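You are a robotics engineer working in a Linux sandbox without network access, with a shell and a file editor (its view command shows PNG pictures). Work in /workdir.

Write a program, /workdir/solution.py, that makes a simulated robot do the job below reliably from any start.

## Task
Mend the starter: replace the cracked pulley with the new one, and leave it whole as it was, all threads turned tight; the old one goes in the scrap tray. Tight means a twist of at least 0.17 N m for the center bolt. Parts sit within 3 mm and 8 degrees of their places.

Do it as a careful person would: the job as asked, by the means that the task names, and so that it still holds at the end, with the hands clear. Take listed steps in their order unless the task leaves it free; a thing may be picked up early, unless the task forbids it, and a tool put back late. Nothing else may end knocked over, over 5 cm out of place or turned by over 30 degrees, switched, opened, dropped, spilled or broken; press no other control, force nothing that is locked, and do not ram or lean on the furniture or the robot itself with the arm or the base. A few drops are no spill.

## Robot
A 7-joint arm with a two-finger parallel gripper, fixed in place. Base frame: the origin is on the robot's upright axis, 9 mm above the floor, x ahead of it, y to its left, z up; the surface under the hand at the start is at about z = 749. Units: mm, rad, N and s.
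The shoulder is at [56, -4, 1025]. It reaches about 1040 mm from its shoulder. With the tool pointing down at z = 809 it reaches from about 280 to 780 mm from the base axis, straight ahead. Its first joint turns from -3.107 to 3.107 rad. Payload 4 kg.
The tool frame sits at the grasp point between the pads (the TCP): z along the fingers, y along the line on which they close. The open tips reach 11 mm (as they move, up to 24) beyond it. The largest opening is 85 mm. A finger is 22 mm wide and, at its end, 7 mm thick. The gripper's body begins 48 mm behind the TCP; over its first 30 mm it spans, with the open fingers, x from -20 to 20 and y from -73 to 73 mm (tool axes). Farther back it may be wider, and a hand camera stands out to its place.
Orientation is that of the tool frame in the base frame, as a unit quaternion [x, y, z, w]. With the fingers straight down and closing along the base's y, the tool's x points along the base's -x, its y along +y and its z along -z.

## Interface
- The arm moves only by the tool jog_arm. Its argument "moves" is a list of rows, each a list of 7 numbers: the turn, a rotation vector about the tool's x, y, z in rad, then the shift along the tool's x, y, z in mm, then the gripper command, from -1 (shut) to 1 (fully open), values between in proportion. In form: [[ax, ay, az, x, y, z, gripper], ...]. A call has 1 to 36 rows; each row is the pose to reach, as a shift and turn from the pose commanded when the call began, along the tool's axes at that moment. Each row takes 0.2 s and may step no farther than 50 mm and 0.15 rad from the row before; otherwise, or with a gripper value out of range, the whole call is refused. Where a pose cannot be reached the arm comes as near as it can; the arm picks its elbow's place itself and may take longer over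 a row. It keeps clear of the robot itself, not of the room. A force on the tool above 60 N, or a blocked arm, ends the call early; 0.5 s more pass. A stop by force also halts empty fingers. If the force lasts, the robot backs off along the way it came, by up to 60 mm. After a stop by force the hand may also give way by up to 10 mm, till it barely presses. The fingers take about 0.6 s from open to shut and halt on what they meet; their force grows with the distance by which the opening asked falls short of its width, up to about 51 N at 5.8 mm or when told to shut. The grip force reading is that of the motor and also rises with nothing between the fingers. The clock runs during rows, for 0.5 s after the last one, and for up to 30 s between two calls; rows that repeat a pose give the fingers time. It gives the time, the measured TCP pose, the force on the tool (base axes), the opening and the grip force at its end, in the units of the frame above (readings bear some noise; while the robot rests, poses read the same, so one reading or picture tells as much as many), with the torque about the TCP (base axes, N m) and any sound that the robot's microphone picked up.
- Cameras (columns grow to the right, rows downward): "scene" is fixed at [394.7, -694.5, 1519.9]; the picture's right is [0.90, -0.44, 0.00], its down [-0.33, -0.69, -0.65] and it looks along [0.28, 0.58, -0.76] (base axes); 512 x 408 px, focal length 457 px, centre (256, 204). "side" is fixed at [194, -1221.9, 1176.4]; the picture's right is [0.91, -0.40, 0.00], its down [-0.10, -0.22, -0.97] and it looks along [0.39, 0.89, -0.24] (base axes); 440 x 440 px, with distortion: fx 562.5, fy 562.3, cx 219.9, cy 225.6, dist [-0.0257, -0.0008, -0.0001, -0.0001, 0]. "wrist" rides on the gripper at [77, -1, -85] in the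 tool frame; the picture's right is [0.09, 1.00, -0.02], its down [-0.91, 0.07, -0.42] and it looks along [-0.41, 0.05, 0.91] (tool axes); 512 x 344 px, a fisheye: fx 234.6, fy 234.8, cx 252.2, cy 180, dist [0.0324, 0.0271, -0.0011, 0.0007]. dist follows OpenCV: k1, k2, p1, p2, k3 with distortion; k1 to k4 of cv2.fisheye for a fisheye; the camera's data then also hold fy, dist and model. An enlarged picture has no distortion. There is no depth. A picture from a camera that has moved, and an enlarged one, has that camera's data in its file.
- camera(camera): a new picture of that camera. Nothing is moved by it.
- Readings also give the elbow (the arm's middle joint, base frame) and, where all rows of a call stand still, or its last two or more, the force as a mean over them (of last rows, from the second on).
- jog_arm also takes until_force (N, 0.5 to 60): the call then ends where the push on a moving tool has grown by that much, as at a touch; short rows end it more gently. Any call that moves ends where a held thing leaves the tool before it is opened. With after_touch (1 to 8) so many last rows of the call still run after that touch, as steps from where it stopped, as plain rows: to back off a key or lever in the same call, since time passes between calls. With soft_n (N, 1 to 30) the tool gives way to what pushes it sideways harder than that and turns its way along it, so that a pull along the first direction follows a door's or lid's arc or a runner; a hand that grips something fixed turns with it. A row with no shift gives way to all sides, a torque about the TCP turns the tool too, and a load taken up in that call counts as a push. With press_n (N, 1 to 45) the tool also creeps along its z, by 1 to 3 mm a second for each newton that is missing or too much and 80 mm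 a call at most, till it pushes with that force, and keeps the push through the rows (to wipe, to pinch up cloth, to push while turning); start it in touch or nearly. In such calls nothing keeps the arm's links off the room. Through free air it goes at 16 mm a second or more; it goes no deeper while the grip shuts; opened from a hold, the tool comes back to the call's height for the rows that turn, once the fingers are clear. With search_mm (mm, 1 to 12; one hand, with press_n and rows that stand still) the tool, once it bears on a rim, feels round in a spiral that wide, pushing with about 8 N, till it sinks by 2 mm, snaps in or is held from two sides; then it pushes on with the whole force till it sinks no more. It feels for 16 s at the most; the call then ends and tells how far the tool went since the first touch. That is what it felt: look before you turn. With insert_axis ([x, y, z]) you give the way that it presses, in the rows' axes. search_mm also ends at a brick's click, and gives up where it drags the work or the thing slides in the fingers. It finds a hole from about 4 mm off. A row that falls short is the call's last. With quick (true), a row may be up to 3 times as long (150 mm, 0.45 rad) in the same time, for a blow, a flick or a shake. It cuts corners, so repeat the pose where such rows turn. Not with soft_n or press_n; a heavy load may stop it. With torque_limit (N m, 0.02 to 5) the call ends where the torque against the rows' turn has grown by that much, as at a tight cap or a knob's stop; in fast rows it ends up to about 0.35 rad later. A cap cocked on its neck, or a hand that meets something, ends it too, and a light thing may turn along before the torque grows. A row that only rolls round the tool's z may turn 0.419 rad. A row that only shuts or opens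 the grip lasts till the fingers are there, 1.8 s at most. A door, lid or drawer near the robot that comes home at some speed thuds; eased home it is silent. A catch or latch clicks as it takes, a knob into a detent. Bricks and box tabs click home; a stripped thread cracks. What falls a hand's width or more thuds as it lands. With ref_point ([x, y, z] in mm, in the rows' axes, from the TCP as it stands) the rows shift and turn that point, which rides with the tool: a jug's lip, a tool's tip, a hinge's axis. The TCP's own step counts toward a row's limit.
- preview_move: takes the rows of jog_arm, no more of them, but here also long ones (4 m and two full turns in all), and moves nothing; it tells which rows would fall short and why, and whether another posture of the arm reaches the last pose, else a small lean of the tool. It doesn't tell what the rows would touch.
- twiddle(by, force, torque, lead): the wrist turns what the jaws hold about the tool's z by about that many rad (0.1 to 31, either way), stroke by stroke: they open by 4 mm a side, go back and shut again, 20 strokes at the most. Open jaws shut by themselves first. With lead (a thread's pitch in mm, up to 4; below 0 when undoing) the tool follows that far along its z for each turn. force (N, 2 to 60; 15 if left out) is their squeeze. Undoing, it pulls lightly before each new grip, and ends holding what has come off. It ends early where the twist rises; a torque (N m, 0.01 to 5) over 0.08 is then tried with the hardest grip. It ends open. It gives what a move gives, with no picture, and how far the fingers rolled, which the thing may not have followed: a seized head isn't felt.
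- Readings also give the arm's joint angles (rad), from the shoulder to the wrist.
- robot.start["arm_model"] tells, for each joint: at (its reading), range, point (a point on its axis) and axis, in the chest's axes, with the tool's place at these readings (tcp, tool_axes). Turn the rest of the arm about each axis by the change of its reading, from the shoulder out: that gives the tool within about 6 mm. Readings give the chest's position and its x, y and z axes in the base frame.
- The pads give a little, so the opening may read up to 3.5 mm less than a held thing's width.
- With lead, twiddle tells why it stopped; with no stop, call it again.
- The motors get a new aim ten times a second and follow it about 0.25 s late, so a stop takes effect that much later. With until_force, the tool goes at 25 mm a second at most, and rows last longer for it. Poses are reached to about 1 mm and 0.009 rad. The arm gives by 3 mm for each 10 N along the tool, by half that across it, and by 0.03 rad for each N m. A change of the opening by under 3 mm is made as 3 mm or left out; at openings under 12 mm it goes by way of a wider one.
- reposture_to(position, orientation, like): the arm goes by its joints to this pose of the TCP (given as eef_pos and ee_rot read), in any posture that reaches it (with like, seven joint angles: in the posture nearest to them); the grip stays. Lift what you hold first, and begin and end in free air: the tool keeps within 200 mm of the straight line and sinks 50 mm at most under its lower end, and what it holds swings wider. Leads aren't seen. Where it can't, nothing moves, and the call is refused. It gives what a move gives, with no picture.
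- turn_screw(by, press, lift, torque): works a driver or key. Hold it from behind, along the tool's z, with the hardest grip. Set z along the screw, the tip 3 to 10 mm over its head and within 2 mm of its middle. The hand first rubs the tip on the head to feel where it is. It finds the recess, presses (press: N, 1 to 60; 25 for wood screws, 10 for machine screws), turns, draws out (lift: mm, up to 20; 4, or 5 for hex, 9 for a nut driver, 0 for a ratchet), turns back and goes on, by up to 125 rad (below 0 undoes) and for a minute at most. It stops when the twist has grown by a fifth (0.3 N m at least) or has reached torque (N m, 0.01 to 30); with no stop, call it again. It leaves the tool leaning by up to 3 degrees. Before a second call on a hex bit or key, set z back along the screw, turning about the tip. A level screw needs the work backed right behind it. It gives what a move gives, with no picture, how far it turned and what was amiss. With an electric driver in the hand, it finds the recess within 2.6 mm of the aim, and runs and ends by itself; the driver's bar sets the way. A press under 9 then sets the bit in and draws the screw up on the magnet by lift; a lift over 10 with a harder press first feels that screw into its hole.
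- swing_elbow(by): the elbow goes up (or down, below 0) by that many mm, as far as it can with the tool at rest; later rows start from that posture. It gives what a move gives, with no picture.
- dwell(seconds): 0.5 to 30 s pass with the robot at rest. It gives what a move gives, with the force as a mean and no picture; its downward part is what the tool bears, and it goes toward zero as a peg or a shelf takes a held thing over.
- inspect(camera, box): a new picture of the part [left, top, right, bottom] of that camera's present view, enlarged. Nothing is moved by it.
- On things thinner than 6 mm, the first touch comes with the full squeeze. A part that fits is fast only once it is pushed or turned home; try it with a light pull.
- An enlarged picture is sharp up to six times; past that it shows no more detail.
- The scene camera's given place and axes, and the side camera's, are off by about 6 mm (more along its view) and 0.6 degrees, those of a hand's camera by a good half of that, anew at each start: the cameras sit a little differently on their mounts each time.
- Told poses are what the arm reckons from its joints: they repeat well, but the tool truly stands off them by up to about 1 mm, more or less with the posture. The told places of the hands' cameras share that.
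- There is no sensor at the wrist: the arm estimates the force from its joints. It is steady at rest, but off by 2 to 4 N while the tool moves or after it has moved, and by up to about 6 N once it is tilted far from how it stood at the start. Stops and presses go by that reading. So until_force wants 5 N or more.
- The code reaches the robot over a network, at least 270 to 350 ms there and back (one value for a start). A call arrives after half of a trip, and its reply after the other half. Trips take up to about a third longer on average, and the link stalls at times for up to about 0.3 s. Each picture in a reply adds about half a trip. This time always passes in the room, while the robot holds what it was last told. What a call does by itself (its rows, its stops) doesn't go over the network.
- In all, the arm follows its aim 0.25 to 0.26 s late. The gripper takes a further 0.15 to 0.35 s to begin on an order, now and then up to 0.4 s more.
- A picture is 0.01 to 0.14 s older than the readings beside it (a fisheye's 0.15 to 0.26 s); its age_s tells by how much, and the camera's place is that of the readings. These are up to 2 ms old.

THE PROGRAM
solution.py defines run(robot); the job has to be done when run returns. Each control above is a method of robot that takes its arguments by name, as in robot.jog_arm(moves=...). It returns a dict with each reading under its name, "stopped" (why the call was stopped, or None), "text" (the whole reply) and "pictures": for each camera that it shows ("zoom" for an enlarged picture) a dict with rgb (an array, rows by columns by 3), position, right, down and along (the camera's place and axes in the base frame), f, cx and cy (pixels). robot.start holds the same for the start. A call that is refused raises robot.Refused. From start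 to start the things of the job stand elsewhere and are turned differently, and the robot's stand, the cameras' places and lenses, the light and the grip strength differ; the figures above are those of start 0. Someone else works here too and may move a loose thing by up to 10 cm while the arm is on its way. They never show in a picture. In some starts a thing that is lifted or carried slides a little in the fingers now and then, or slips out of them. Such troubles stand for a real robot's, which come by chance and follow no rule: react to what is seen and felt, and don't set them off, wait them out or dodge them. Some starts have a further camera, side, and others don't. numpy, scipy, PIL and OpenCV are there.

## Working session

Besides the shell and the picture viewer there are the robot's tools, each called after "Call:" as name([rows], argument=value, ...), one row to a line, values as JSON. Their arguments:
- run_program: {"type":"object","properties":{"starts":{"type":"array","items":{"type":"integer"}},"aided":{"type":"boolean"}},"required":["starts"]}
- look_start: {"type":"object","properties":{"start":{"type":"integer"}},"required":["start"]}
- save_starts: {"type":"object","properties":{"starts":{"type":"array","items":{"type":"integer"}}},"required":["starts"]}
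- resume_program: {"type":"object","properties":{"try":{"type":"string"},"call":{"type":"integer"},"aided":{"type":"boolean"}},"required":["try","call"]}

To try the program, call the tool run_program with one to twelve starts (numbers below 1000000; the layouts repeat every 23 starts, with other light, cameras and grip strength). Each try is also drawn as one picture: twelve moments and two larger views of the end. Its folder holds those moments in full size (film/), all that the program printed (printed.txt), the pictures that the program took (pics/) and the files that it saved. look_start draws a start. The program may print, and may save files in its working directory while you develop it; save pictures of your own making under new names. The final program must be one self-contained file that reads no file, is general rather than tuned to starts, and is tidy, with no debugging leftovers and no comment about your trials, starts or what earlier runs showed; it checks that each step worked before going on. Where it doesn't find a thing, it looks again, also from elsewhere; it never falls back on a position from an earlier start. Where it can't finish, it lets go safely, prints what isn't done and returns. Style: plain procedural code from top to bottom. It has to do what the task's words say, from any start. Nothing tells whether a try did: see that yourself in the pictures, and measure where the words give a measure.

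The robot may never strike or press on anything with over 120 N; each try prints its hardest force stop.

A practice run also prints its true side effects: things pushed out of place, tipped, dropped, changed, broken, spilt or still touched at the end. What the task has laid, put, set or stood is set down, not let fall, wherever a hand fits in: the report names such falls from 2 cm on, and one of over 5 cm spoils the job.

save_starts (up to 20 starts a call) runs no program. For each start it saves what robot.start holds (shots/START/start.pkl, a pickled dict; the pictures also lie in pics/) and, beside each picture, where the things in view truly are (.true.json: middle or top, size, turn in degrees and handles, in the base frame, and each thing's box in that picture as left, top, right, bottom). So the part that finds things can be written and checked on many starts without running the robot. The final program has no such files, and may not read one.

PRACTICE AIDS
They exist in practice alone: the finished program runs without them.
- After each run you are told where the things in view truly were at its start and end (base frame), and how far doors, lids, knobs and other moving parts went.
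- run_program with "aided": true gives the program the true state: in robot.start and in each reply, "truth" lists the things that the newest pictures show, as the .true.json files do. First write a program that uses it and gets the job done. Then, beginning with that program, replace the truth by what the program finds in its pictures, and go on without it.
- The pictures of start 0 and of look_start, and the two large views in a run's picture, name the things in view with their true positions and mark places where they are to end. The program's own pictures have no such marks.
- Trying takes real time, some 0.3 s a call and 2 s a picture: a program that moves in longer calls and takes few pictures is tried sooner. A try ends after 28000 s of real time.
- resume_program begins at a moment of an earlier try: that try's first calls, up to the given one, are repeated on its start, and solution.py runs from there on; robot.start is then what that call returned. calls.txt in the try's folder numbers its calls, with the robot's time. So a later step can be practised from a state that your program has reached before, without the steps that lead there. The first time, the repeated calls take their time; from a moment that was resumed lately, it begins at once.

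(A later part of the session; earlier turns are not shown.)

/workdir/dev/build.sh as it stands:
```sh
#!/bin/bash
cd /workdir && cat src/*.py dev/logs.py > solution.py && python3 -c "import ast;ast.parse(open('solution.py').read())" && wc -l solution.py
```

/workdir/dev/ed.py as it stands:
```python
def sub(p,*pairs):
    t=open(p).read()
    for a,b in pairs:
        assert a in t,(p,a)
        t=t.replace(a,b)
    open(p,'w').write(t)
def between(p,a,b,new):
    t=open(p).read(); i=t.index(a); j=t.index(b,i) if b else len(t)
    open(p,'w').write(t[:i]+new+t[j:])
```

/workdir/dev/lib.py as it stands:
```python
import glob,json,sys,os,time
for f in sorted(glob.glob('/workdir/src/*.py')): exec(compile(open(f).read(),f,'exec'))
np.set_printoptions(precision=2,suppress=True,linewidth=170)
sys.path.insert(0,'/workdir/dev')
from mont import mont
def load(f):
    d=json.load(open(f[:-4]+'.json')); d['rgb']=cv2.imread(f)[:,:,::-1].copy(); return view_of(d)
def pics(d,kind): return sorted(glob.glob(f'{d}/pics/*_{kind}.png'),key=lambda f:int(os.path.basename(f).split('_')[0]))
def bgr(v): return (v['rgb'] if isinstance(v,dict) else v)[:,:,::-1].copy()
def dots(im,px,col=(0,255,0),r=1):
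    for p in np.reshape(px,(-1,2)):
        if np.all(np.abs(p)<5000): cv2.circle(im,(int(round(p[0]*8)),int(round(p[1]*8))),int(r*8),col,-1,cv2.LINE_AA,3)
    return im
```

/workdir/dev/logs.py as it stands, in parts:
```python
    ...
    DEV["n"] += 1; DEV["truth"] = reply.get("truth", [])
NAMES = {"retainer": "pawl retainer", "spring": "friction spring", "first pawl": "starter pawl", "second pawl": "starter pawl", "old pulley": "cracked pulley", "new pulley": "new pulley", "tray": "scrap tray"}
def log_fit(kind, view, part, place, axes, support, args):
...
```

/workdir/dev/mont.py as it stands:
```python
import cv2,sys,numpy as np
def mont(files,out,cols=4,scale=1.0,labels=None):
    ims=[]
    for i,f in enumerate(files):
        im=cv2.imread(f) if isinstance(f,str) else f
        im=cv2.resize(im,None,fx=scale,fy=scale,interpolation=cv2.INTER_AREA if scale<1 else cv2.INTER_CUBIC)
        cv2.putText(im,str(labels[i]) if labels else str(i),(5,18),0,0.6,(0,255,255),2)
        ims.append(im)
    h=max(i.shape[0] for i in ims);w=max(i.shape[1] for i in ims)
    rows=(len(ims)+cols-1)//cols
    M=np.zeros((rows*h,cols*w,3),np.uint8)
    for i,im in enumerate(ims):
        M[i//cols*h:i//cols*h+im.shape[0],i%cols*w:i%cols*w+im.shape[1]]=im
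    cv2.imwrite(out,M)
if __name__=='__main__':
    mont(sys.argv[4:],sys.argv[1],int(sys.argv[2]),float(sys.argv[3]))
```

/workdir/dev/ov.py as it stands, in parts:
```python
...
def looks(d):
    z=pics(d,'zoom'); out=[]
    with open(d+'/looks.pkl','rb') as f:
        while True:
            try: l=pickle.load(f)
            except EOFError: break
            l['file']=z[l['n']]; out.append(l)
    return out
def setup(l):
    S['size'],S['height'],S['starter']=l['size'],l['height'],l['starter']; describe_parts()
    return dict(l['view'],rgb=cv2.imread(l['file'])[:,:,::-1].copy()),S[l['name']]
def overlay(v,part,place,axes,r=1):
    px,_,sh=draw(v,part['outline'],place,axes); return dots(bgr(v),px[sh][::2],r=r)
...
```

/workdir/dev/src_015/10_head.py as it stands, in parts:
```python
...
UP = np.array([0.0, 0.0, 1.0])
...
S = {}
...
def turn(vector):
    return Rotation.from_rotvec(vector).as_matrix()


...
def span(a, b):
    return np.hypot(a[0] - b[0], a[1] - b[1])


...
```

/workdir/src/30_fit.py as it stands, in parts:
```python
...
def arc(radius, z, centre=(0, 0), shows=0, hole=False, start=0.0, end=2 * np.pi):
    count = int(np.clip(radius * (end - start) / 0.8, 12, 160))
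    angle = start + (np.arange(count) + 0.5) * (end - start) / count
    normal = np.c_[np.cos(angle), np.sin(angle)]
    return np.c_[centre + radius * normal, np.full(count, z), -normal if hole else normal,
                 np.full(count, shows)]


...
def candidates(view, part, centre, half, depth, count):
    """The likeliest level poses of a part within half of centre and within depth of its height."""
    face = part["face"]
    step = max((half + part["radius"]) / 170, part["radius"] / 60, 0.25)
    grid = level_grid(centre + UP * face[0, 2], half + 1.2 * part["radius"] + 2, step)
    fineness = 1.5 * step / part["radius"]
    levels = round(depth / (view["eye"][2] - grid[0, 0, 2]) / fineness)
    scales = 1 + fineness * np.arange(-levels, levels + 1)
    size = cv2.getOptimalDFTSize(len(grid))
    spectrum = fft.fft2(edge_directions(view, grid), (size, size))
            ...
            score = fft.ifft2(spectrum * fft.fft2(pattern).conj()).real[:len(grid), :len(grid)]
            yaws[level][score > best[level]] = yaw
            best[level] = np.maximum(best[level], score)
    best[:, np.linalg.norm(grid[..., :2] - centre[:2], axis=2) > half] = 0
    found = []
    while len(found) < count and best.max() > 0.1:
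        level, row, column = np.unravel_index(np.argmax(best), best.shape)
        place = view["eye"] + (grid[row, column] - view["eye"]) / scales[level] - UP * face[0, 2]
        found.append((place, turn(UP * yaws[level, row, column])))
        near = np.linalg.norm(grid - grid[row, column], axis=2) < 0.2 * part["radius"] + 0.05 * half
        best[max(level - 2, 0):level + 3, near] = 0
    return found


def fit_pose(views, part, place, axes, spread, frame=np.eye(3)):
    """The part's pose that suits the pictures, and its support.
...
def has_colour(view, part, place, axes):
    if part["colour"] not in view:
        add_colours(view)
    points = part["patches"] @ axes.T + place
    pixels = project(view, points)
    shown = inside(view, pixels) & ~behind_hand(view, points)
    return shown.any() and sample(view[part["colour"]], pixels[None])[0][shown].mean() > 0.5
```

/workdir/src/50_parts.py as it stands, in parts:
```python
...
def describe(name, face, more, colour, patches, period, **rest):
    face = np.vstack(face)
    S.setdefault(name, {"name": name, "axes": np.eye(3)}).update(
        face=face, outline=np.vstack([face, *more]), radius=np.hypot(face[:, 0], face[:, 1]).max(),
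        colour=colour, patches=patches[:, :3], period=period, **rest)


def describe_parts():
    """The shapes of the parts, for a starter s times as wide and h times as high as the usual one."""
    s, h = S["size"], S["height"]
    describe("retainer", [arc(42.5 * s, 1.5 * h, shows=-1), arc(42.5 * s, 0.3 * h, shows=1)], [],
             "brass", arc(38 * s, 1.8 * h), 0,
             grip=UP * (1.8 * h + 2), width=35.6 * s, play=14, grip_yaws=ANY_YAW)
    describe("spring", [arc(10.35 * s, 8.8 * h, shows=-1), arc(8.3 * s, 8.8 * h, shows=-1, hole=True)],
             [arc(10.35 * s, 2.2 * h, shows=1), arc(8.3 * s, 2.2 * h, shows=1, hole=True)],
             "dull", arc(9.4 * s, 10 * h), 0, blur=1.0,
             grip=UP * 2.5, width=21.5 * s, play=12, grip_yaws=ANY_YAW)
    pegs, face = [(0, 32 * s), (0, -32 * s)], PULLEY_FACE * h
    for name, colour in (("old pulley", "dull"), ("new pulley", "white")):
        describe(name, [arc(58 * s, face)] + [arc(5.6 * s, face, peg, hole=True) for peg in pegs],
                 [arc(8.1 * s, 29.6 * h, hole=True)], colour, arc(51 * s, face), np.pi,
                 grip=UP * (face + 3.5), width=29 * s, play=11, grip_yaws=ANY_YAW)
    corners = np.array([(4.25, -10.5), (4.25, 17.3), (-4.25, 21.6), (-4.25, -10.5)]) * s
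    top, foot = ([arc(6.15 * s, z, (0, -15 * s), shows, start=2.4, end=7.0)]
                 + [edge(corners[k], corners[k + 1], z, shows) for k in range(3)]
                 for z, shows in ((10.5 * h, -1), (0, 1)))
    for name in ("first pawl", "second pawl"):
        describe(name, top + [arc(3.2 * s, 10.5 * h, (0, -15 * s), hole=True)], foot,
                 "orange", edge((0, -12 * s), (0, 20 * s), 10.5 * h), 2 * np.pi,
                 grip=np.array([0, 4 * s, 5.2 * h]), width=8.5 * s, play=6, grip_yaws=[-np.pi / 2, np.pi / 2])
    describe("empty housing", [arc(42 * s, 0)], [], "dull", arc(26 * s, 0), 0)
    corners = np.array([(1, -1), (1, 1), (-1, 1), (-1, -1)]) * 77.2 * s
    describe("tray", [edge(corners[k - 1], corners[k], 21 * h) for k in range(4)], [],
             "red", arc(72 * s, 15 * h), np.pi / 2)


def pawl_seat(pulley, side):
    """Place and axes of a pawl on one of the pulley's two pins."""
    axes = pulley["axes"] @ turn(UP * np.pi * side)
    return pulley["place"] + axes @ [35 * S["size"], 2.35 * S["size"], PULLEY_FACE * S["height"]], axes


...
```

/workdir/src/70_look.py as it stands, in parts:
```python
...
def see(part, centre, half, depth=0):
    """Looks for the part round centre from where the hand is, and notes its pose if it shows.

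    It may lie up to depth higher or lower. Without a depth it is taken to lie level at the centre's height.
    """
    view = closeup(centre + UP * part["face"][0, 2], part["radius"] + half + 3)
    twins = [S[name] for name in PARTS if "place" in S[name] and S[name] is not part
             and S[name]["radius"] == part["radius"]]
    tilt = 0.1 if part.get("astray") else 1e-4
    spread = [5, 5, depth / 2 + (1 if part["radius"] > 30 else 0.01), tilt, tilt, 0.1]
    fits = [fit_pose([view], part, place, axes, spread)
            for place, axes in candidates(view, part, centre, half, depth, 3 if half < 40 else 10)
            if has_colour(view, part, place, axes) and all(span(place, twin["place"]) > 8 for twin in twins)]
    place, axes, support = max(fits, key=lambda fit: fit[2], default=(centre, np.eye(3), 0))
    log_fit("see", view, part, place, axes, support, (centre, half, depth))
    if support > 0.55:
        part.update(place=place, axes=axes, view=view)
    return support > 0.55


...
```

```bash
cd /workdir/dev; cat ov.py; python3 ov.py 015_start11 9 10 11 30 31
```

```text
from lib import *
import pickle
def looks(d):
    z=pics(d,'zoom'); out=[]
    with open(d+'/looks.pkl','rb') as f:
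        while True:
            try: l=pickle.load(f)
            except EOFError: break
            l['file']=z[l['n']]; out.append(l)
    return out
def setup(l):
    S['size'],S['height'],S['starter']=l['size'],l['height'],l['starter']; describe_parts()
    return dict(l['view'],rgb=cv2.imread(l['file'])[:,:,::-1].copy()),S[l['name']]
def overlay(v,part,place,axes,r=1):
    px,_,sh=draw(v,part['outline'],place,axes); return dots(bgr(v),px[sh][::2],r=r)
def rundir(a): return sorted(glob.glob(f'/workdir/runs/*{a}'))[-1]
if __name__=='__main__':
    L=looks(rundir(sys.argv[1])); idx=[int(a) for a in sys.argv[2:]]
    if idx: L=[l for l in L if l['n'] in idx]
    n=len(L); cols,sc=(8,.48) if n>24 else (6,.55) if n>8 else (min(n,4),.85)
    mont([overlay(*setup(l),l['place'],l['axes'],1.5 if n>8 else 1) for l in L],'/workdir/dev/a.png',cols,sc,[f"{l['n']} {l['kind']} {l['name'][:8]} {l['support']:.2f}" for l in L])
```

View /workdir/dev/a.png

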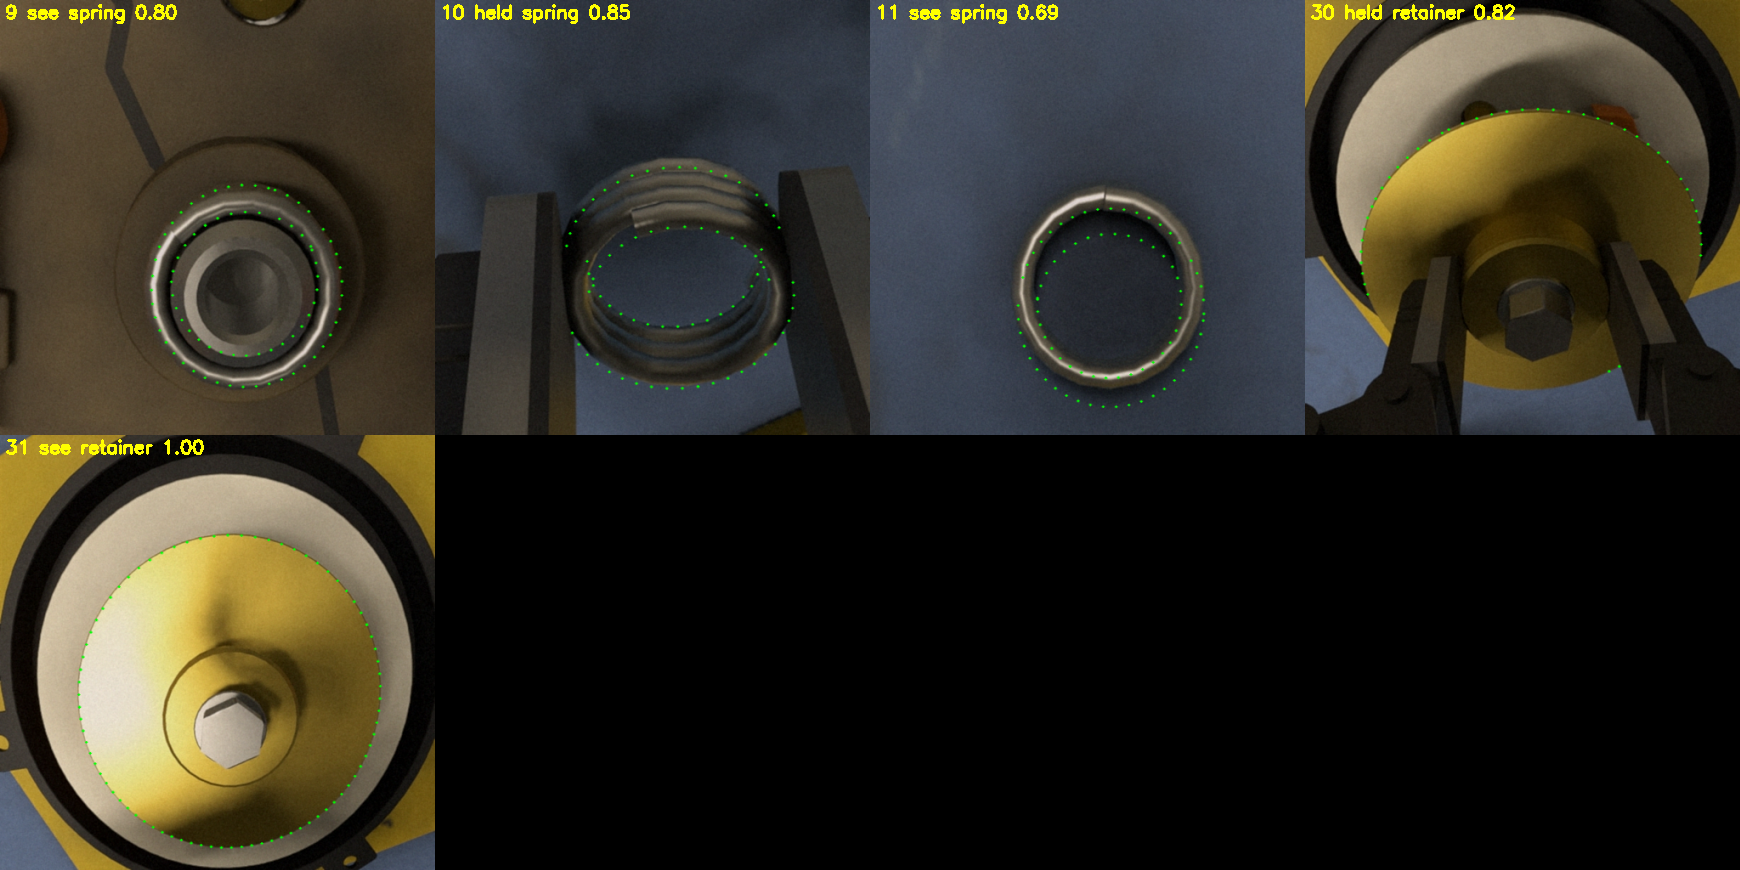

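```bash
cd /workdir/dev; cat lib.py; cat > t11.py <<'EOF'
from ov import *
def variants(name):
    s,h=S['size'],S['height']
    ro,ri=10.35,8.3
    if name=='cur': return
    if name=='full': f=[arc(ro*s,8.8*h),arc(ri*s,8.8*h,hole=True)]; m=[arc(ro*s,2.2*h,shows=1),arc(ri*s,2.2*h,shows=1,hole=True)]
    if name=='top': f=[arc(ro*s,8.8*h),arc(ri*s,8.8*h,hole=True)]; m=[]
    if name=='top2': f=[arc(10.5*s,8.8*h),arc(8.25*s,8.8*h,hole=True)]; m=[]
    describe('spring',f,m,'dull',arc(9.4*s,10*h),0)
LL=[]
for d in sorted(glob.glob('/workdir/runs/01[345]_*')):
    for l in looks(d):
        if l['name']=='spring' and l['kind']=='see' and l['args'][2]==0:
            t=[t for t in l['truth'] if t['name']=='friction spring' and 'centre' in t]
            if t: l['t']=t[0]; l['d']=d; LL.append(l)
print(len(LL))
for var in ('cur','full','top','top2'):
    E=[];Su=[];ims=[]
    for l in LL:
        v,p=setup(l); variants(var); c,half,depth=l['args']
        fits=[fit_pose([v],p,pl,ax,[5,5,.01,1e-4,1e-4,.1]) for pl,ax in candidates(v,p,c,half,depth,3)]
        pl,ax,su=max(fits,key=lambda f:f[2]); E.append(span(pl,l['t']['centre'])); Su.append(su); ims.append(overlay(v,p,pl,ax,2))
    E=np.array(E); print(var,'mean',E.mean().round(2),'worst',np.sort(E)[-8:].round(1),'sup',np.sort(Su)[:6].round(2),np.median(Su).round(2))
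    if var=='top2':
        o=list(np.argsort(-E)[:8])+list(np.argsort(Su)[:8]); mont([ims[i] for i in o],'a.png',8,.42,[f'{E[i]:.1f} {Su[i]:.2f}' for i in o])
EOF
python3 t11.py
```

```text
import glob,json,sys,os,time
for f in sorted(glob.glob('/workdir/src/*.py')): exec(compile(open(f).read(),f,'exec'))
np.set_printoptions(precision=2,suppress=True,linewidth=170)
sys.path.insert(0,'/workdir/dev')
from mont import mont
def load(f):
    d=json.load(open(f[:-4]+'.json')); d['rgb']=cv2.imread(f)[:,:,::-1].copy(); return view_of(d)
def pics(d,kind): return sorted(glob.glob(f'{d}/pics/*_{kind}.png'),key=lambda f:int(os.path.basename(f).split('_')[0]))
def bgr(v): return (v['rgb'] if isinstance(v,dict) else v)[:,:,::-1].copy()
def dots(im,px,col=(0,255,0),r=1):
    for p in np.reshape(px,(-1,2)):
        if np.all(np.abs(p)<5000): cv2.circle(im,(int(round(p[0]*8)),int(round(p[1]*8))),int(r*8),col,-1,cv2.LINE_AA,3)
    return im
48
cur mean 1.23 worst [1.9 2.3 2.3 2.4 2.5 2.6 3.  3.3] sup [0.69 0.73 0.73 0.75 0.75 0.75] 0.81
full mean 1.29 worst [1.9 1.9 2.3 2.4 2.4 2.6 2.9 3. ] sup [0.69 0.7  0.7  0.7  0.71 0.72] 0.8
top mean 1.14 worst [1.6 1.7 1.8 1.9 2.1 2.5 3.3 3.3] sup [0.69 0.72 0.73 0.74 0.75 0.75] 0.83
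top2 mean 1.07 worst [1.7 1.7 1.7 1.8 1.8 2.1 2.4 3.3] sup [0.73 0.74 0.75 0.75 0.75 0.76] 0.83
```

View /workdir/dev/a.png

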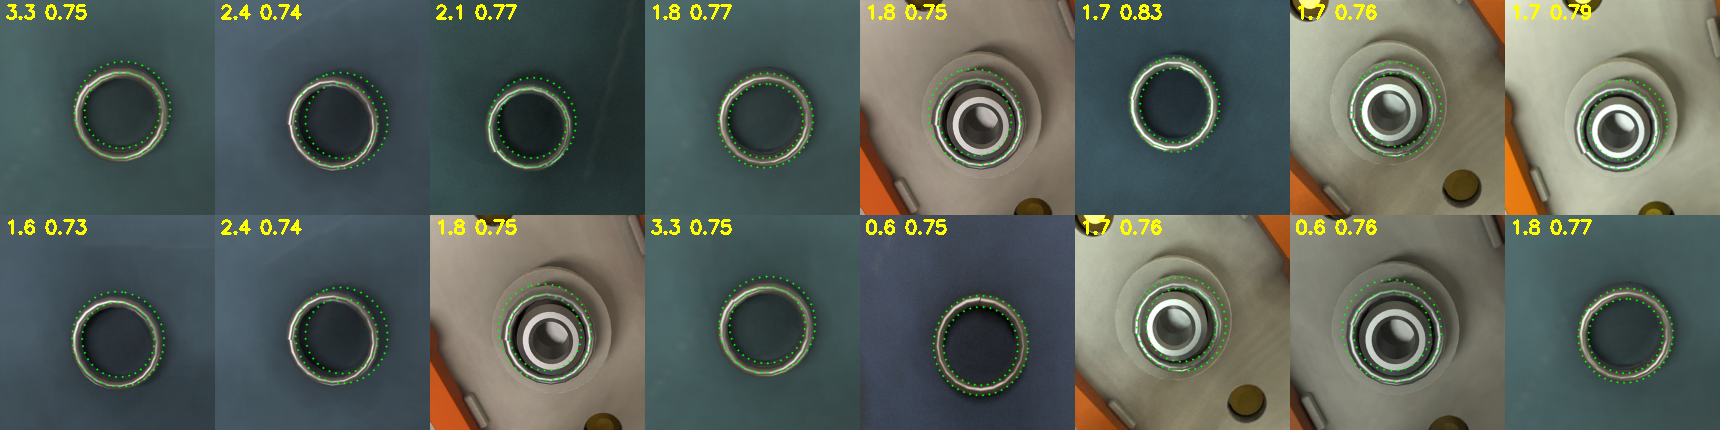

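```bash
cd /workdir/dev; python3 - <<'EOF'
import re
t=open('t11.py').read()
t=t[:t.index("for var in")]+'''
for var in ('cur','full','top'):
    E=[];Su=[];ims=[];E0=[]
    for l in LL:
        v,p=setup(l); variants(var); c,half,depth=l['args']
        cs=candidates(v,p,c,half,depth,1)
        pl,ax,su=fit_pose([v],p,*cs[0],[5,5,.01,1e-4,1e-4,.1])
        E.append(span(pl,l['t']['centre'])); E0.append(span(cs[0][0],l['t']['centre'])); Su.append(su); ims.append(overlay(v,p,pl,ax,2))
    E=np.array(E); print(var,'cand',np.mean(E0).round(2),np.sort(E0)[-4:].round(1),'mean',E.mean().round(2),'worst',np.sort(E)[-8:].round(1),'sup',np.sort(Su)[:6].round(2),np.median(Su).round(2))
    if var=='top':
        o=list(np.argsort(-E)[:8])+list(np.argsort(Su)[:8]); mont([ims[i] for i in o],'a.png',8,.42,[f'{E[i]:.1f} {Su[i]:.2f}' for i in o])
'''
open('t11.py','w').write(t)
EOF
python3 t11.py
```

```text
48
cur cand 0.87 [1.7 1.7 1.9 1.9] mean 0.93 worst [1.5 1.5 1.5 1.5 1.6 1.7 1.9 1.9] sup [0.64 0.68 0.68 0.7  0.71 0.72] 0.81
full cand 0.87 [1.7 1.7 1.9 1.9] mean 1.0 worst [1.5 1.5 1.5 1.5 1.5 1.8 1.9 2.4] sup [0.58 0.62 0.64 0.66 0.67 0.68] 0.8
top cand 0.87 [1.7 1.7 1.9 1.9] mean 0.98 worst [1.5 1.5 1.6 1.6 1.7 1.9 1.9 2.5] sup [0.69 0.7  0.7  0.72 0.73 0.74] 0.8
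```

View /workdir/dev/a.png

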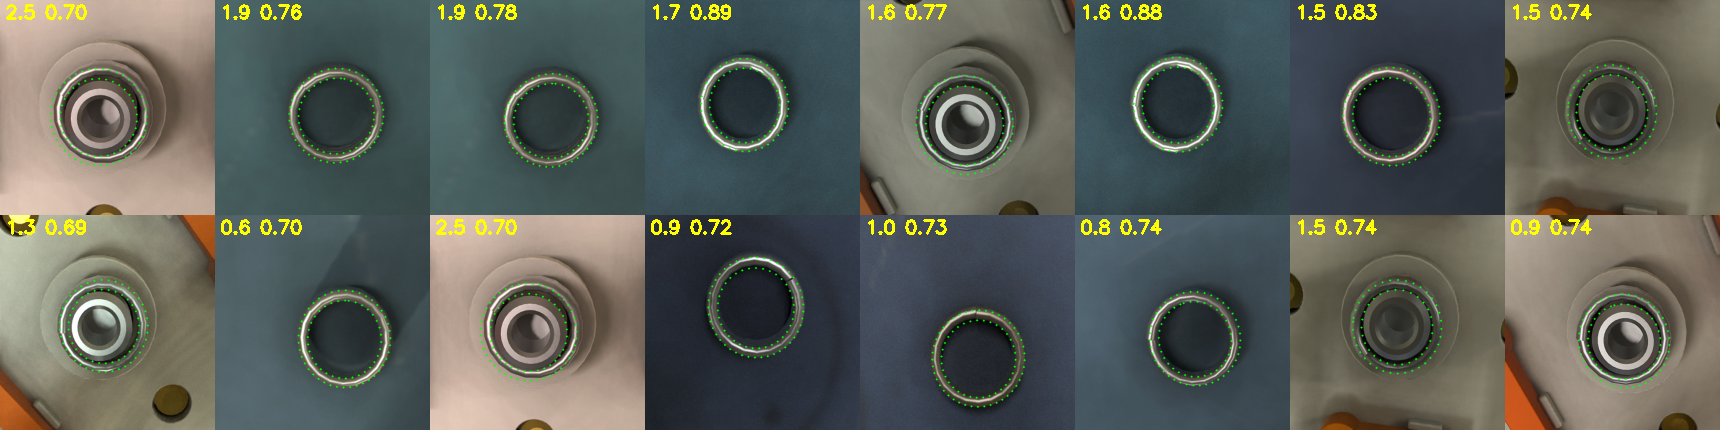

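```bash
cd /workdir; cat > /tmp/e2.py <<'EOF'
import sys; sys.path.insert(0,'/workdir/dev')
from ed import *
sub('src/30_fit.py',
 ('''found.append((place, turn(UP * yaws[level, row, column])))''','''found.append((best.max(), place, turn(UP * yaws[level, row, column])))'''),
 ('''"""The likeliest level poses of a part within half of centre and within depth of its height."""''','''"""The likeliest level poses of a part, with their scores, within half of centre and depth of its height."""'''))
sub('src/70_look.py',
 ('''    fits = [fit_pose([view], part, place, axes, spread)
            for place, axes in candidates(''','''    fits = [(*fit_pose([view], part, place, axes, spread), score)
            for score, place, axes in candidates('''),
 ('''    place, axes, support = max(fits, key=lambda fit: fit[2], default=(centre, np.eye(3), 0))
''','''    place, axes, support, score = max(fits, key=lambda fit: fit[2] + 2 * fit[3], default=(centre, np.eye(3), 0, 0))
'''))
EOF
python3 /tmp/e2.py; cd dev; cat > t12.py <<'EOF'
from ov import *
import collections
R=collections.defaultdict(list)
def run1(v,p,c,half,depth):
    fits=[(*fit_pose([v],p,pl,ax,[5,5,depth/2+(1 if p['radius']>30 else .01),1e-4,1e-4,.1]),sc) for sc,pl,ax in candidates(v,p,c,half,depth,3 if half<40 else 10) if has_colour(v,p,pl,ax)]
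    return max(fits,key=lambda f:f[2]+2*f[3],default=(c,np.eye(3),0,0))
for d in sorted(glob.glob('/workdir/runs/015_*')):
    for l in looks(d):
        if l['kind']!='see': continue
        v,p=setup(l); c,half,depth=l['args']
        pl,ax,su,sc=run1(v,p,c,half,depth)
        R[l['name'].replace('first ','').replace('second ',''),'deep' if depth else 'flat','pos' if l['support']>.55 else 'neg'].append((sc,su,span(pl,l['place'])))
        if l['name']=='new pulley' and not depth and l['support']>.55:
            on=span(l['place'],l['starter'])<10
            pl,ax,su,sc=run1(v,S['spring'],l['place']+UP*30*S['height'],10,0); R['spring on bare hub',on,'neg'].append((sc,su,0))
            for side in (0,1):
                pl,ax,su,sc=run1(v,S['first pawl'],pawl_seat(l,side)[0],10,0); R['pawl on bare pin',on,'neg'].append((sc,su,0))
for k,a in sorted(R.items(),key=str):
    a=np.array(a); print(k,len(a),'score',np.percentile(a[:,0],[0,10,50,100]),'sup',np.percentile(a[:,1],[0,10,50,100]),'moved',np.sort(a[:,2])[-3:])
EOF
time python3 t12.py
```

```text
('empty housing', 'flat', 'pos') 12 score [0.97 0.97 0.98 0.98] sup [0.99 0.99 1.   1.  ] moved [0. 0. 0.]
('new pulley', 'deep', 'neg') 2 score [0.   0.03 0.13 0.27] sup [0.   0.03 0.13 0.26] moved [0.   1.36]
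('new pulley', 'deep', 'pos') 18 score [0.95 0.95 0.96 0.97] sup [0.99 1.   1.   1.  ] moved [0.03 0.09 0.13]
('new pulley', 'flat', 'neg') 2 score [0. 0. 0. 0.] sup [0. 0. 0. 0.] moved [0. 0.]
('new pulley', 'flat', 'pos') 23 score [0.87 0.95 0.97 0.97] sup [0.83 0.86 0.94 1.  ] moved [0. 0. 0.]
('old pulley', 'flat', 'pos') 60 score [0.92 0.93 0.94 0.96] sup [0.82 0.88 0.99 1.  ] moved [0. 0. 0.]
('pawl on bare pin', np.False_, 'neg') 22 score [0. 0. 0. 0.] sup [0. 0. 0. 0.] moved [0 0 0]
('pawl on bare pin', np.True_, 'neg') 24 score [0. 0. 0. 0.] sup [0. 0. 0. 0.] moved [0 0 0]
('pawl', 'flat', 'pos') 48 score [0.94 0.96 0.97 0.99] sup [0.77 0.9  0.99 1.  ] moved [0.   0.   0.01]
('retainer', 'deep', 'neg') 1 score [0.2 0.2 0.2 0.2] sup [0.12 0.12 0.12 0.12] moved [17.37]
('retainer', 'deep', 'pos') 54 score [0.89 0.95 0.96 0.99] sup [0.93 0.95 1.   1.  ] moved [0.04 0.04 0.23]
('retainer', 'flat', 'pos') 48 score [0.93 0.95 0.98 0.99] sup [1. 1. 1. 1.] moved [0. 0. 0.]
('spring on bare hub', np.False_, 'neg') 11 score [0.31 0.33 0.36 0.38] sup [0.32 0.33 0.35 0.38] moved [0. 0. 0.]
('spring on bare hub', np.True_, 'neg') 12 score [0.32 0.39 0.42 0.54] sup [0.4  0.41 0.47 0.56] moved [0. 0. 0.]
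('spring', 'flat', 'pos') 48 score [0.72 0.79 0.93 0.97] sup [0.64 0.72 0.81 0.98] moved [2.31 2.34 2.42]
('tray', 'deep', 'pos') 12 score [0.98 0.99 0.99 1.  ] sup [0.9 1.  1.  1. ] moved [0.01 0.03 0.04]
('tray', 'flat', 'pos') 24 score [0.57 0.58 0.75 0.99] sup [1. 1. 1. 1.] moved [0.   0.   0.01]
real	0m56.227s
user	0m55.967s
sys	0m0.297s
```

```bash
cd /workdir; cat > /tmp/e3.py <<'EOF'
import sys; sys.path.insert(0,'/workdir/dev')
from ed import *
sub('src/70_look.py',
 ('''    if support > 0.55:
        part.update(place=place, axes=axes, view=view)
    return support > 0.55
''','''    if support < 0.5 or support + score < 1.25:
        return False
    part.update(place=place, axes=axes, view=view)
    return True
'''))
EOF
python3 /tmp/e3.py; dev/build.sh
```

```text
1174 solution.py
```

Call:
run_program(starts=[100,101,102,103,104,105,106,107,108,109,110,111], aided=true)

```text
start 100: the program ran to its end; ended at 1142 s after 314 calls; force stops 0; side effects: none; picture: runs/016_start100/film.png
truly, at the start (base frame, mm): new pulley middle [675.0, 22.0, 676.0], turned 31.0 degrees; starter pawl middle [688.0, -300.0, 704.0], turned -88.0 degrees; starter pawl middle [681.0, -236.0, 704.0], turned 92.0 degrees; pawl retainer middle [685.0, -268.0, 718.0], turned -88.0 degrees; center bolt middle [685.0, -268.0, 722.0], turned -88.0 degrees; cracked pulley middle [685.0, -268.0, 699.0], turned -88.0 degrees; scrap tray top [625.0, -461.0, 667.0], turned -76.0 degrees; spark plug middle [571.0, 356.0, 709.0], turned -88.0 degrees; cover bolt middle [570.0, 402.0, 684.0], turned -88.0 degrees; cover gasket middle [709.0, 295.0, 671.0], turned -88.0 degrees; cover bolt middle [569.0, 448.0, 684.0], turned -88.0 degrees; valve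 cover middle [683.0, 452.0, 697.0], turned -39.0 degrees
truly, at the end (base frame, mm): new pulley middle [685.0, -268.0, 699.0], turned -88.0 degrees; starter pawl middle [688.0, -300.0, 704.0], turned -89.0 degrees; starter pawl middle [681.0, -236.0, 704.0], turned 91.0 degrees; pawl retainer middle [685.0, -268.0, 718.0], turned -88.0 degrees; center bolt middle [685.0, -268.0, 722.0], turned 30.0 degrees; cracked pulley middle [625.0, -461.0, 680.0], turned -107.0 degrees; scrap tray top [626.0, -462.0, 667.0], turned -76.0 degrees; scrap tray middle [626.0, -462.0, 673.0], turned -76.0 degrees; spray can middle [570.0, -666.0, 755.0], turned 78.0 degrees; kitchen roll middle [353.0, -609.0, 770.0], turned -161.0 degrees; leaflet middle [912.0, -373.0, 786.0], turned -87.0 degrees
The starter is mended and the cracked pulley lies in the scrap tray.

start 101: the program ran to its end; ended at 970 s after 306 calls; force stops 0; side effects: none; picture: runs/016_start101/film.png
truly, at the start (base frame, mm): new pulley middle [626.0, 105.0, 822.0], turned -101.0 degrees; starter pawl middle [734.0, -189.0, 855.0], turned -76.0 degrees; starter pawl middle [712.0, -121.0, 855.0], turned 104.0 degrees; pawl retainer middle [723.0, -155.0, 871.0], turned -76.0 degrees; center bolt middle [723.0, -155.0, 875.0], turned -76.0 degrees; cracked pulley middle [723.0, -155.0, 848.0], turned -76.0 degrees; scrap tray top [613.0, -379.0, 811.0], turned -94.0 degrees; spark plug socket middle [501.0, -67.0, 856.0], turned -90.0 degrees; scrap tray middle [613.0, -379.0, 818.0], turned -94.0 degrees
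truly, at the end (base frame, mm): new pulley middle [723.0, -156.0, 848.0], turned -77.0 degrees; starter pawl middle [734.0, -189.0, 855.0], turned -76.0 degrees; starter pawl middle [712.0, -122.0, 855.0], turned 104.0 degrees; pawl retainer middle [723.0, -155.0, 871.0], turned -76.0 degrees; center bolt middle [723.0, -155.0, 876.0], turned 9.0 degrees; cracked pulley middle [614.0, -378.0, 826.0], turned -80.0 degrees; scrap tray top [613.0, -379.0, 811.0], turned -94.0 degrees; scrap tray middle [613.0, -379.0, 818.0], turned -94.0 degrees; spark plug socket middle [501.0, -67.0, 856.0], turned -90.0 degrees
The starter is mended and the cracked pulley lies in the scrap tray.

start 102: the program ran to its end; ended at 1038 s after 306 calls; force stops 0; side effects: none; picture: runs/016_start102/film.png
truly, at the start (base frame, mm): new pulley middle [467.0, -447.0, 655.0], turned -46.0 degrees; starter pawl middle [572.0, -313.0, 685.0], turned -95.0 degrees; starter pawl middle [573.0, -243.0, 685.0], turned 85.0 degrees; pawl retainer middle [572.0, -278.0, 700.0], turned -95.0 degrees; center bolt middle [572.0, -278.0, 704.0], turned -95.0 degrees; cracked pulley middle [572.0, -278.0, 679.0], turned -95.0 degrees; scrap tray top [581.0, -2.0, 644.0], turned -89.0 degrees; chain lube can middle [371.0, -258.0, 722.0], turned 70.0 degrees
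truly, at the end (base frame, mm): new pulley middle [573.0, -278.0, 679.0], turned -94.0 degrees; starter pawl middle [573.0, -313.0, 685.0], turned -94.0 degrees; starter pawl middle [573.0, -244.0, 685.0], turned 86.0 degrees; pawl retainer middle [573.0, -278.0, 700.0], turned -94.0 degrees; center bolt middle [572.0, -278.0, 704.0], turned -64.0 degrees; cracked pulley middle [582.0, -1.0, 659.0], turned -22.0 degrees; scrap tray top [581.0, -2.0, 644.0], turned -89.0 degrees; scrap tray middle [581.0, -2.0, 651.0], turned -89.0 degrees; spray bottle middle [813.0, -64.0, 765.0], turned 18.0 degrees; chain lube can middle [371.0, -258.0, 722.0], turned 70.0 degrees; cover gasket middle [658.0, 275.0, 649.0], turned -95.0 degrees; spark plug middle [539.0, 354.0, 683.0], turned -95.0 degrees; cover bolt middle [542.0, 397.0, 660.0], turned -95.0 degrees
The starter is mended and the cracked pulley lies in the scrap tray.

start 103: the program ran to its end; ended at 747 s after 258 calls; force stops 0; side effects: none; picture: runs/016_start103/film.png
truly, at the start (base frame, mm): new pulley middle [656.0, 207.0, 807.0], turned 89.0 degrees; starter pawl middle [672.0, -125.0, 839.0], turned -79.0 degrees; starter pawl middle [652.0, -51.0, 839.0], turned 101.0 degrees; pawl retainer middle [662.0, -88.0, 855.0], turned -79.0 degrees; center bolt middle [662.0, -88.0, 859.0], turned -79.0 degrees; cracked pulley middle [662.0, -88.0, 833.0], turned -79.0 degrees; scrap tray top [704.0, -341.0, 796.0], turned -54.0 degrees; mineral spirits bottle middle [462.0, -330.0, 918.0], turned 102.0 degrees; spray can middle [477.0, 125.0, 893.0], turned -150.0 degrees; scrap tray middle [704.0, -341.0, 803.0], turned -54.0 degrees
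truly, at the end (base frame, mm): new pulley middle [662.0, -88.0, 833.0], turned 101.0 degrees; starter pawl middle [615.0, 361.0, 814.0], turned -5.0 degrees; starter pawl middle [672.0, -126.0, 839.0], turned -79.0 degrees; friction spring middle [526.0, -163.0, 797.0], turned -97.0 degrees; pawl retainer middle [457.0, -108.0, 799.0], turned -94.0 degrees; center bolt middle [457.0, -108.0, 805.0], turned -44.0 degrees; cracked pulley middle [568.0, 358.0, 807.0], turned -33.0 degrees; scrap tray top [704.0, -341.0, 796.0], turned -54.0 degrees; mineral spirits bottle middle [462.0, -330.0, 918.0], turned 102.0 degrees; scrap tray middle [704.0, -341.0, 803.0], turned -54.0 degrees; spray can middle [477.0, 125.0, 893.0], turned -150.0 degrees; leaflet middle [917.0, 90.0, 927.0], turned -79.0 degrees
Stopped, because the second pawl is nowhere to be seen. Not done: moving the pawls over; putting the spring and the retainer back; tightening the center bolt; laying the cracked pulley in the scrap tray

start 104: the program ran to its end; ended at 1059 s after 324 calls; force stops 0; side effects: none; picture: runs/016_start104/film.png
truly, at the start (base frame, mm): new pulley middle [493.0, -314.0, 747.0], turned -18.0 degrees; starter pawl middle [357.0, -556.0, 777.0], turned -129.0 degrees; starter pawl middle [396.0, -500.0, 777.0], turned 51.0 degrees; pawl retainer middle [376.0, -528.0, 791.0], turned -129.0 degrees; center bolt middle [376.0, -528.0, 795.0], turned -129.0 degrees; cracked pulley middle [376.0, -528.0, 770.0], turned -129.0 degrees; scrap tray top [230.0, -662.0, 737.0], turned -144.0 degrees; paint can middle [151.0, -377.0, 806.0], turned 125.0 degrees; scrap tray middle [230.0, -662.0, 743.0], turned -144.0 degrees; spray can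 middle [291.0, -237.0, 825.0], turned 58.0 degrees
truly, at the end (base frame, mm): new pulley middle [377.0, -528.0, 770.0], turned 51.0 degrees; starter pawl middle [358.0, -555.0, 777.0], turned -129.0 degrees; starter pawl middle [396.0, -500.0, 777.0], turned 51.0 degrees; pawl retainer middle [377.0, -528.0, 791.0], turned -129.0 degrees; center bolt middle [376.0, -528.0, 795.0], turned -13.0 degrees; cracked pulley middle [230.0, -662.0, 751.0], turned 82.0 degrees; scrap tray top [230.0, -662.0, 737.0], turned -144.0 degrees; scrap tray middle [230.0, -662.0, 743.0], turned -144.0 degrees; paint can middle [151.0, -377.0, 806.0], turned 125.0 degrees; leaflet middle [504.0, -722.0, 856.0], turned -134.0 degrees
The starter is mended and the cracked pulley lies in the scrap tray.

start 105: the program ran to its end; ended at 1135 s after 327 calls; force stops 0; side effects: none; picture: runs/016_start105/film.png
truly, at the start (base frame, mm): new pulley middle [680.0, -254.0, 794.0], turned 158.0 degrees; starter pawl middle [744.0, -116.0, 826.0], turned -79.0 degrees; starter pawl middle [724.0, -45.0, 826.0], turned 101.0 degrees; pawl retainer middle [734.0, -80.0, 841.0], turned -79.0 degrees; center bolt middle [734.0, -80.0, 845.0], turned -79.0 degrees; cracked pulley middle [734.0, -80.0, 819.0], turned -79.0 degrees; scrap tray top [699.0, 298.0, 783.0], turned -53.0 degrees; mineral spirits bottle middle [500.0, -59.0, 910.0], turned -58.0 degrees; spark plug socket middle [568.0, 66.0, 830.0], turned -133.0 degrees; brake fluid bottle middle [390.0, 388.0, 899.0], turned 144.0 degrees; scrap tray middle [699.0, 298.0, 790.0], turned -53.0 degrees
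truly, at the end (base frame, mm): new pulley middle [734.0, -81.0, 819.0], turned 100.0 degrees; starter pawl middle [744.0, -116.0, 826.0], turned -80.0 degrees; starter pawl middle [725.0, -45.0, 826.0], turned 100.0 degrees; pawl retainer middle [734.0, -80.0, 841.0], turned -79.0 degrees; center bolt middle [734.0, -80.0, 845.0], turned 8.0 degrees; cracked pulley middle [699.0, 298.0, 798.0], turned -43.0 degrees; scrap tray top [699.0, 298.0, 783.0], turned -53.0 degrees; scrap tray middle [699.0, 298.0, 790.0], turned -53.0 degrees; brake fluid bottle middle [390.0, 388.0, 899.0], turned 144.0 degrees; spark plug socket middle [568.0, 66.0, 830.0], turned -133.0 degrees; cover gasket middle [655.0, 561.0, 793.0], turned -79.0 degrees; mineral spirits bottle middle [500.0, -59.0, 910.0], turned -58.0 degrees
The starter is mended and the cracked pulley lies in the scrap tray.

start 106: the program ran to its end; ended at 162 s after 95 calls; force stops 0; side effects: none; picture: runs/016_start106/film.png
truly, at the start (base frame, mm): new pulley middle [304.0, -477.0, 753.0], turned -85.0 degrees; starter pawl middle [544.0, -439.0, 784.0], turned -102.0 degrees; starter pawl middle [553.0, -369.0, 784.0], turned 78.0 degrees; pawl retainer middle [548.0, -404.0, 799.0], turned -102.0 degrees; center bolt middle [548.0, -404.0, 803.0], turned -102.0 degrees; cracked pulley middle [548.0, -404.0, 778.0], turned -102.0 degrees; scrap tray top [713.0, -98.0, 742.0], turned -73.0 degrees
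truly, at the end (base frame, mm): new pulley middle [304.0, -477.0, 753.0], turned -85.0 degrees; starter pawl middle [544.0, -439.0, 784.0], turned -102.0 degrees; starter pawl middle [553.0, -369.0, 784.0], turned 78.0 degrees; pawl retainer middle [548.0, -404.0, 799.0], turned -102.0 degrees; center bolt middle [548.0, -404.0, 803.0], turned -102.0 degrees; cracked pulley middle [548.0, -404.0, 778.0], turned -102.0 degrees; scrap tray top [713.0, -98.0, 742.0], turned -73.0 degrees
Stopped, because the starter, the new pulley and the tray were not all found. Not done: finding the parts; undoing the center bolt; taking off the retainer, the spring and the cracked pulley; fitting the new pulley; moving the pawls over; putting the spring and the retainer back; tightening the center bolt; laying the cracked pulley in the scrap tray

start 107: the program ran to its end; ended at 1027 s after 309 calls; force stops 0; side effects: none; picture: runs/016_start107/film.png
truly, at the start (base frame, mm): new pulley middle [377.0, -425.0, 711.0], turned -98.0 degrees; starter pawl middle [602.0, -387.0, 743.0], turned -104.0 degrees; starter pawl middle [615.0, -314.0, 743.0], turned 76.0 degrees; pawl retainer middle [609.0, -350.0, 759.0], turned -104.0 degrees; center bolt middle [609.0, -350.0, 763.0], turned -104.0 degrees; cracked pulley middle [609.0, -350.0, 736.0], turned -104.0 degrees; scrap tray top [661.0, -100.0, 699.0], turned -98.0 degrees; spark plug socket middle [365.0, -124.0, 742.0], turned 136.0 degrees; scrap tray middle [661.0, -100.0, 706.0], turned -98.0 degrees
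truly, at the end (base frame, mm): new pulley middle [609.0, -351.0, 736.0], turned -104.0 degrees; starter pawl middle [602.0, -388.0, 743.0], turned -105.0 degrees; starter pawl middle [616.0, -314.0, 743.0], turned 76.0 degrees; pawl retainer middle [609.0, -350.0, 759.0], turned -105.0 degrees; center bolt middle [609.0, -350.0, 763.0], turned 53.0 degrees; cracked pulley middle [660.0, -100.0, 715.0], turned -77.0 degrees; scrap tray top [661.0, -100.0, 699.0], turned -98.0 degrees; scrap tray middle [661.0, -100.0, 706.0], turned -98.0 degrees; spark plug socket middle [365.0, -124.0, 742.0], turned 136.0 degrees; cover gasket middle [790.0, 209.0, 708.0], turned -104.0 degrees; leaflet middle [858.0, -391.0, 824.0], turned -104.0 degrees; spark plug middle [689.0, 307.0, 745.0], turned -104.0 degrees
The starter is mended and the cracked pulley lies in the scrap tray.

start 108: the program ran to its end; ended at 983 s after 301 calls; force stops 0; side effects: none; picture: runs/016_start108/film.png
truly, at the start (base frame, mm): new pulley middle [358.0, -307.0, 672.0], turned -84.0 degrees; starter pawl middle [581.0, -253.0, 700.0], turned 78.0 degrees; pawl retainer middle [577.0, -286.0, 714.0], turned -102.0 degrees; center bolt middle [577.0, -286.0, 718.0], turned -102.0 degrees; cracked pulley middle [577.0, -286.0, 695.0], turned -102.0 degrees; scrap tray top [579.0, -39.0, 662.0], turned -88.0 degrees
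truly, at the end (base frame, mm): new pulley middle [577.0, -285.0, 695.0], turned -102.0 degrees; starter pawl middle [581.0, -253.0, 700.0], turned 77.0 degrees; pawl retainer middle [578.0, -286.0, 714.0], turned -101.0 degrees; center bolt middle [577.0, -286.0, 718.0], turned -41.0 degrees; cracked pulley middle [579.0, -39.0, 675.0], turned -72.0 degrees; scrap tray top [579.0, -39.0, 662.0], turned -88.0 degrees; scrap tray middle [579.0, -39.0, 668.0], turned -88.0 degrees; cover gasket middle [727.0, 252.0, 669.0], turned -102.0 degrees; spark plug middle [611.0, 347.0, 703.0], turned -102.0 degrees; cover bolt middle [619.0, 387.0, 679.0], turned -102.0 degrees
truly, parts that move: brown parts box lid flap turns from 90 (shut) to 0 (open) degrees: 0 at the start, 0 to 0 on the way, 0 at the end
The starter is mended and the cracked pulley lies in the scrap tray.

start 109: the program ran to its end; ended at 979 s after 305 calls; force stops 0; side effects: none; picture: runs/016_start109/film.png
truly, at the start (base frame, mm): new pulley middle [735.0, 136.0, 693.0], turned 136.0 degrees; starter pawl middle [727.0, -230.0, 725.0], turned -80.0 degrees; pawl retainer middle [718.0, -195.0, 740.0], turned -80.0 degrees; center bolt middle [718.0, -195.0, 744.0], turned -80.0 degrees; cracked pulley middle [718.0, -195.0, 718.0], turned -80.0 degrees; scrap tray top [474.0, -330.0, 682.0], turned -108.0 degrees; scrap tray middle [474.0, -330.0, 689.0], turned -108.0 degrees
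truly, at the end (base frame, mm): new pulley middle [719.0, -195.0, 718.0], turned 100.0 degrees; starter pawl middle [728.0, -231.0, 725.0], turned -81.0 degrees; pawl retainer middle [719.0, -194.0, 740.0], turned -80.0 degrees; center bolt middle [718.0, -195.0, 744.0], turned 25.0 degrees; cracked pulley middle [476.0, -331.0, 697.0], turned -106.0 degrees; scrap tray top [475.0, -331.0, 682.0], turned -109.0 degrees; scrap tray middle [475.0, -331.0, 689.0], turned -109.0 degrees
The starter is mended and the cracked pulley lies in the scrap tray.

start 110: the program ran to its end; ended at 993 s after 302 calls; force stops 0; side effects: none; picture: runs/016_start110/film.png
truly, at the start (base frame, mm): new pulley middle [532.0, -497.0, 770.0], turned -175.0 degrees; starter pawl middle [588.0, -345.0, 801.0], turned -104.0 degrees; starter pawl middle [599.0, -277.0, 801.0], turned 76.0 degrees; pawl retainer middle [593.0, -311.0, 815.0], turned -104.0 degrees; center bolt middle [593.0, -311.0, 819.0], turned -104.0 degrees; cracked pulley middle [593.0, -311.0, 794.0], turned -104.0 degrees; scrap tray top [656.0, 14.0, 760.0], turned -116.0 degrees
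truly, at the end (base frame, mm): new pulley middle [593.0, -311.0, 794.0], turned -104.0 degrees; starter pawl middle [588.0, -345.0, 801.0], turned -104.0 degrees; starter pawl middle [599.0, -276.0, 801.0], turned 77.0 degrees; pawl retainer middle [594.0, -311.0, 815.0], turned -103.0 degrees; center bolt middle [593.0, -311.0, 819.0], turned 16.0 degrees; cracked pulley middle [656.0, 14.0, 774.0], turned -66.0 degrees; scrap tray top [656.0, 14.0, 760.0], turned -116.0 degrees; scrap tray middle [656.0, 14.0, 766.0], turned -116.0 degrees; spray bottle middle [433.0, 220.0, 885.0], turned 94.0 degrees; cover gasket middle [825.0, 221.0, 764.0], turned -138.0 degrees; spark plug middle [658.0, 344.0, 805.0], turned -104.0 degrees; cover bolt middle [668.0, 385.0, 778.0], turned -104.0 degrees
The starter is mended and the cracked pulley lies in the scrap tray.

start 111: the program ran to its end; ended at 608 s after 208 calls; force stops 0; side effects: none; picture: runs/016_start111/film.png
truly, at the start (base frame, mm): new pulley middle [679.0, -387.0, 764.0], turned -180.0 degrees; starter pawl middle [671.0, -258.0, 795.0], turned -84.0 degrees; starter pawl middle [658.0, -189.0, 795.0], turned 96.0 degrees; pawl retainer middle [665.0, -223.0, 809.0], turned -84.0 degrees; center bolt middle [665.0, -223.0, 814.0], turned -84.0 degrees; cracked pulley middle [665.0, -223.0, 788.0], turned -84.0 degrees; scrap tray top [580.0, 5.0, 753.0], turned -109.0 degrees; scrap tray middle [580.0, 5.0, 760.0], turned -109.0 degrees; paint can middle [399.0, -251.0, 825.0], turned 0.0 degrees; spark plug middle [509.0, 412.0, 796.0], turned -84.0 degrees; cover gasket middle [637.0, 356.0, 762.0], turned -84.0 degrees
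truly, at the end (base frame, mm): new pulley middle [679.0, -387.0, 764.0], turned -180.0 degrees; starter pawl middle [671.0, -258.0, 795.0], turned -84.0 degrees; starter pawl middle [658.0, -189.0, 795.0], turned 96.0 degrees; pawl retainer middle [664.0, -224.0, 809.0], turned -79.0 degrees; center bolt middle [665.0, -223.0, 821.0], turned -22.0 degrees; cracked pulley middle [665.0, -223.0, 788.0], turned -84.0 degrees; scrap tray top [580.0, 5.0, 753.0], turned -109.0 degrees; leaflet middle [903.0, -166.0, 876.0], turned -94.0 degrees; paint can middle [399.0, -251.0, 825.0], turned 0.0 degrees; scrap tray middle [580.0, 5.0, 760.0], turned -109.0 degrees
Stopped, because the retainer could not be put in its place. Not done: taking off the retainer, the spring and the cracked pulley; fitting the new pulley; moving the pawls over; putting the spring and the retainer back; tightening the center bolt; laying the cracked pulley in the scrap tray
```

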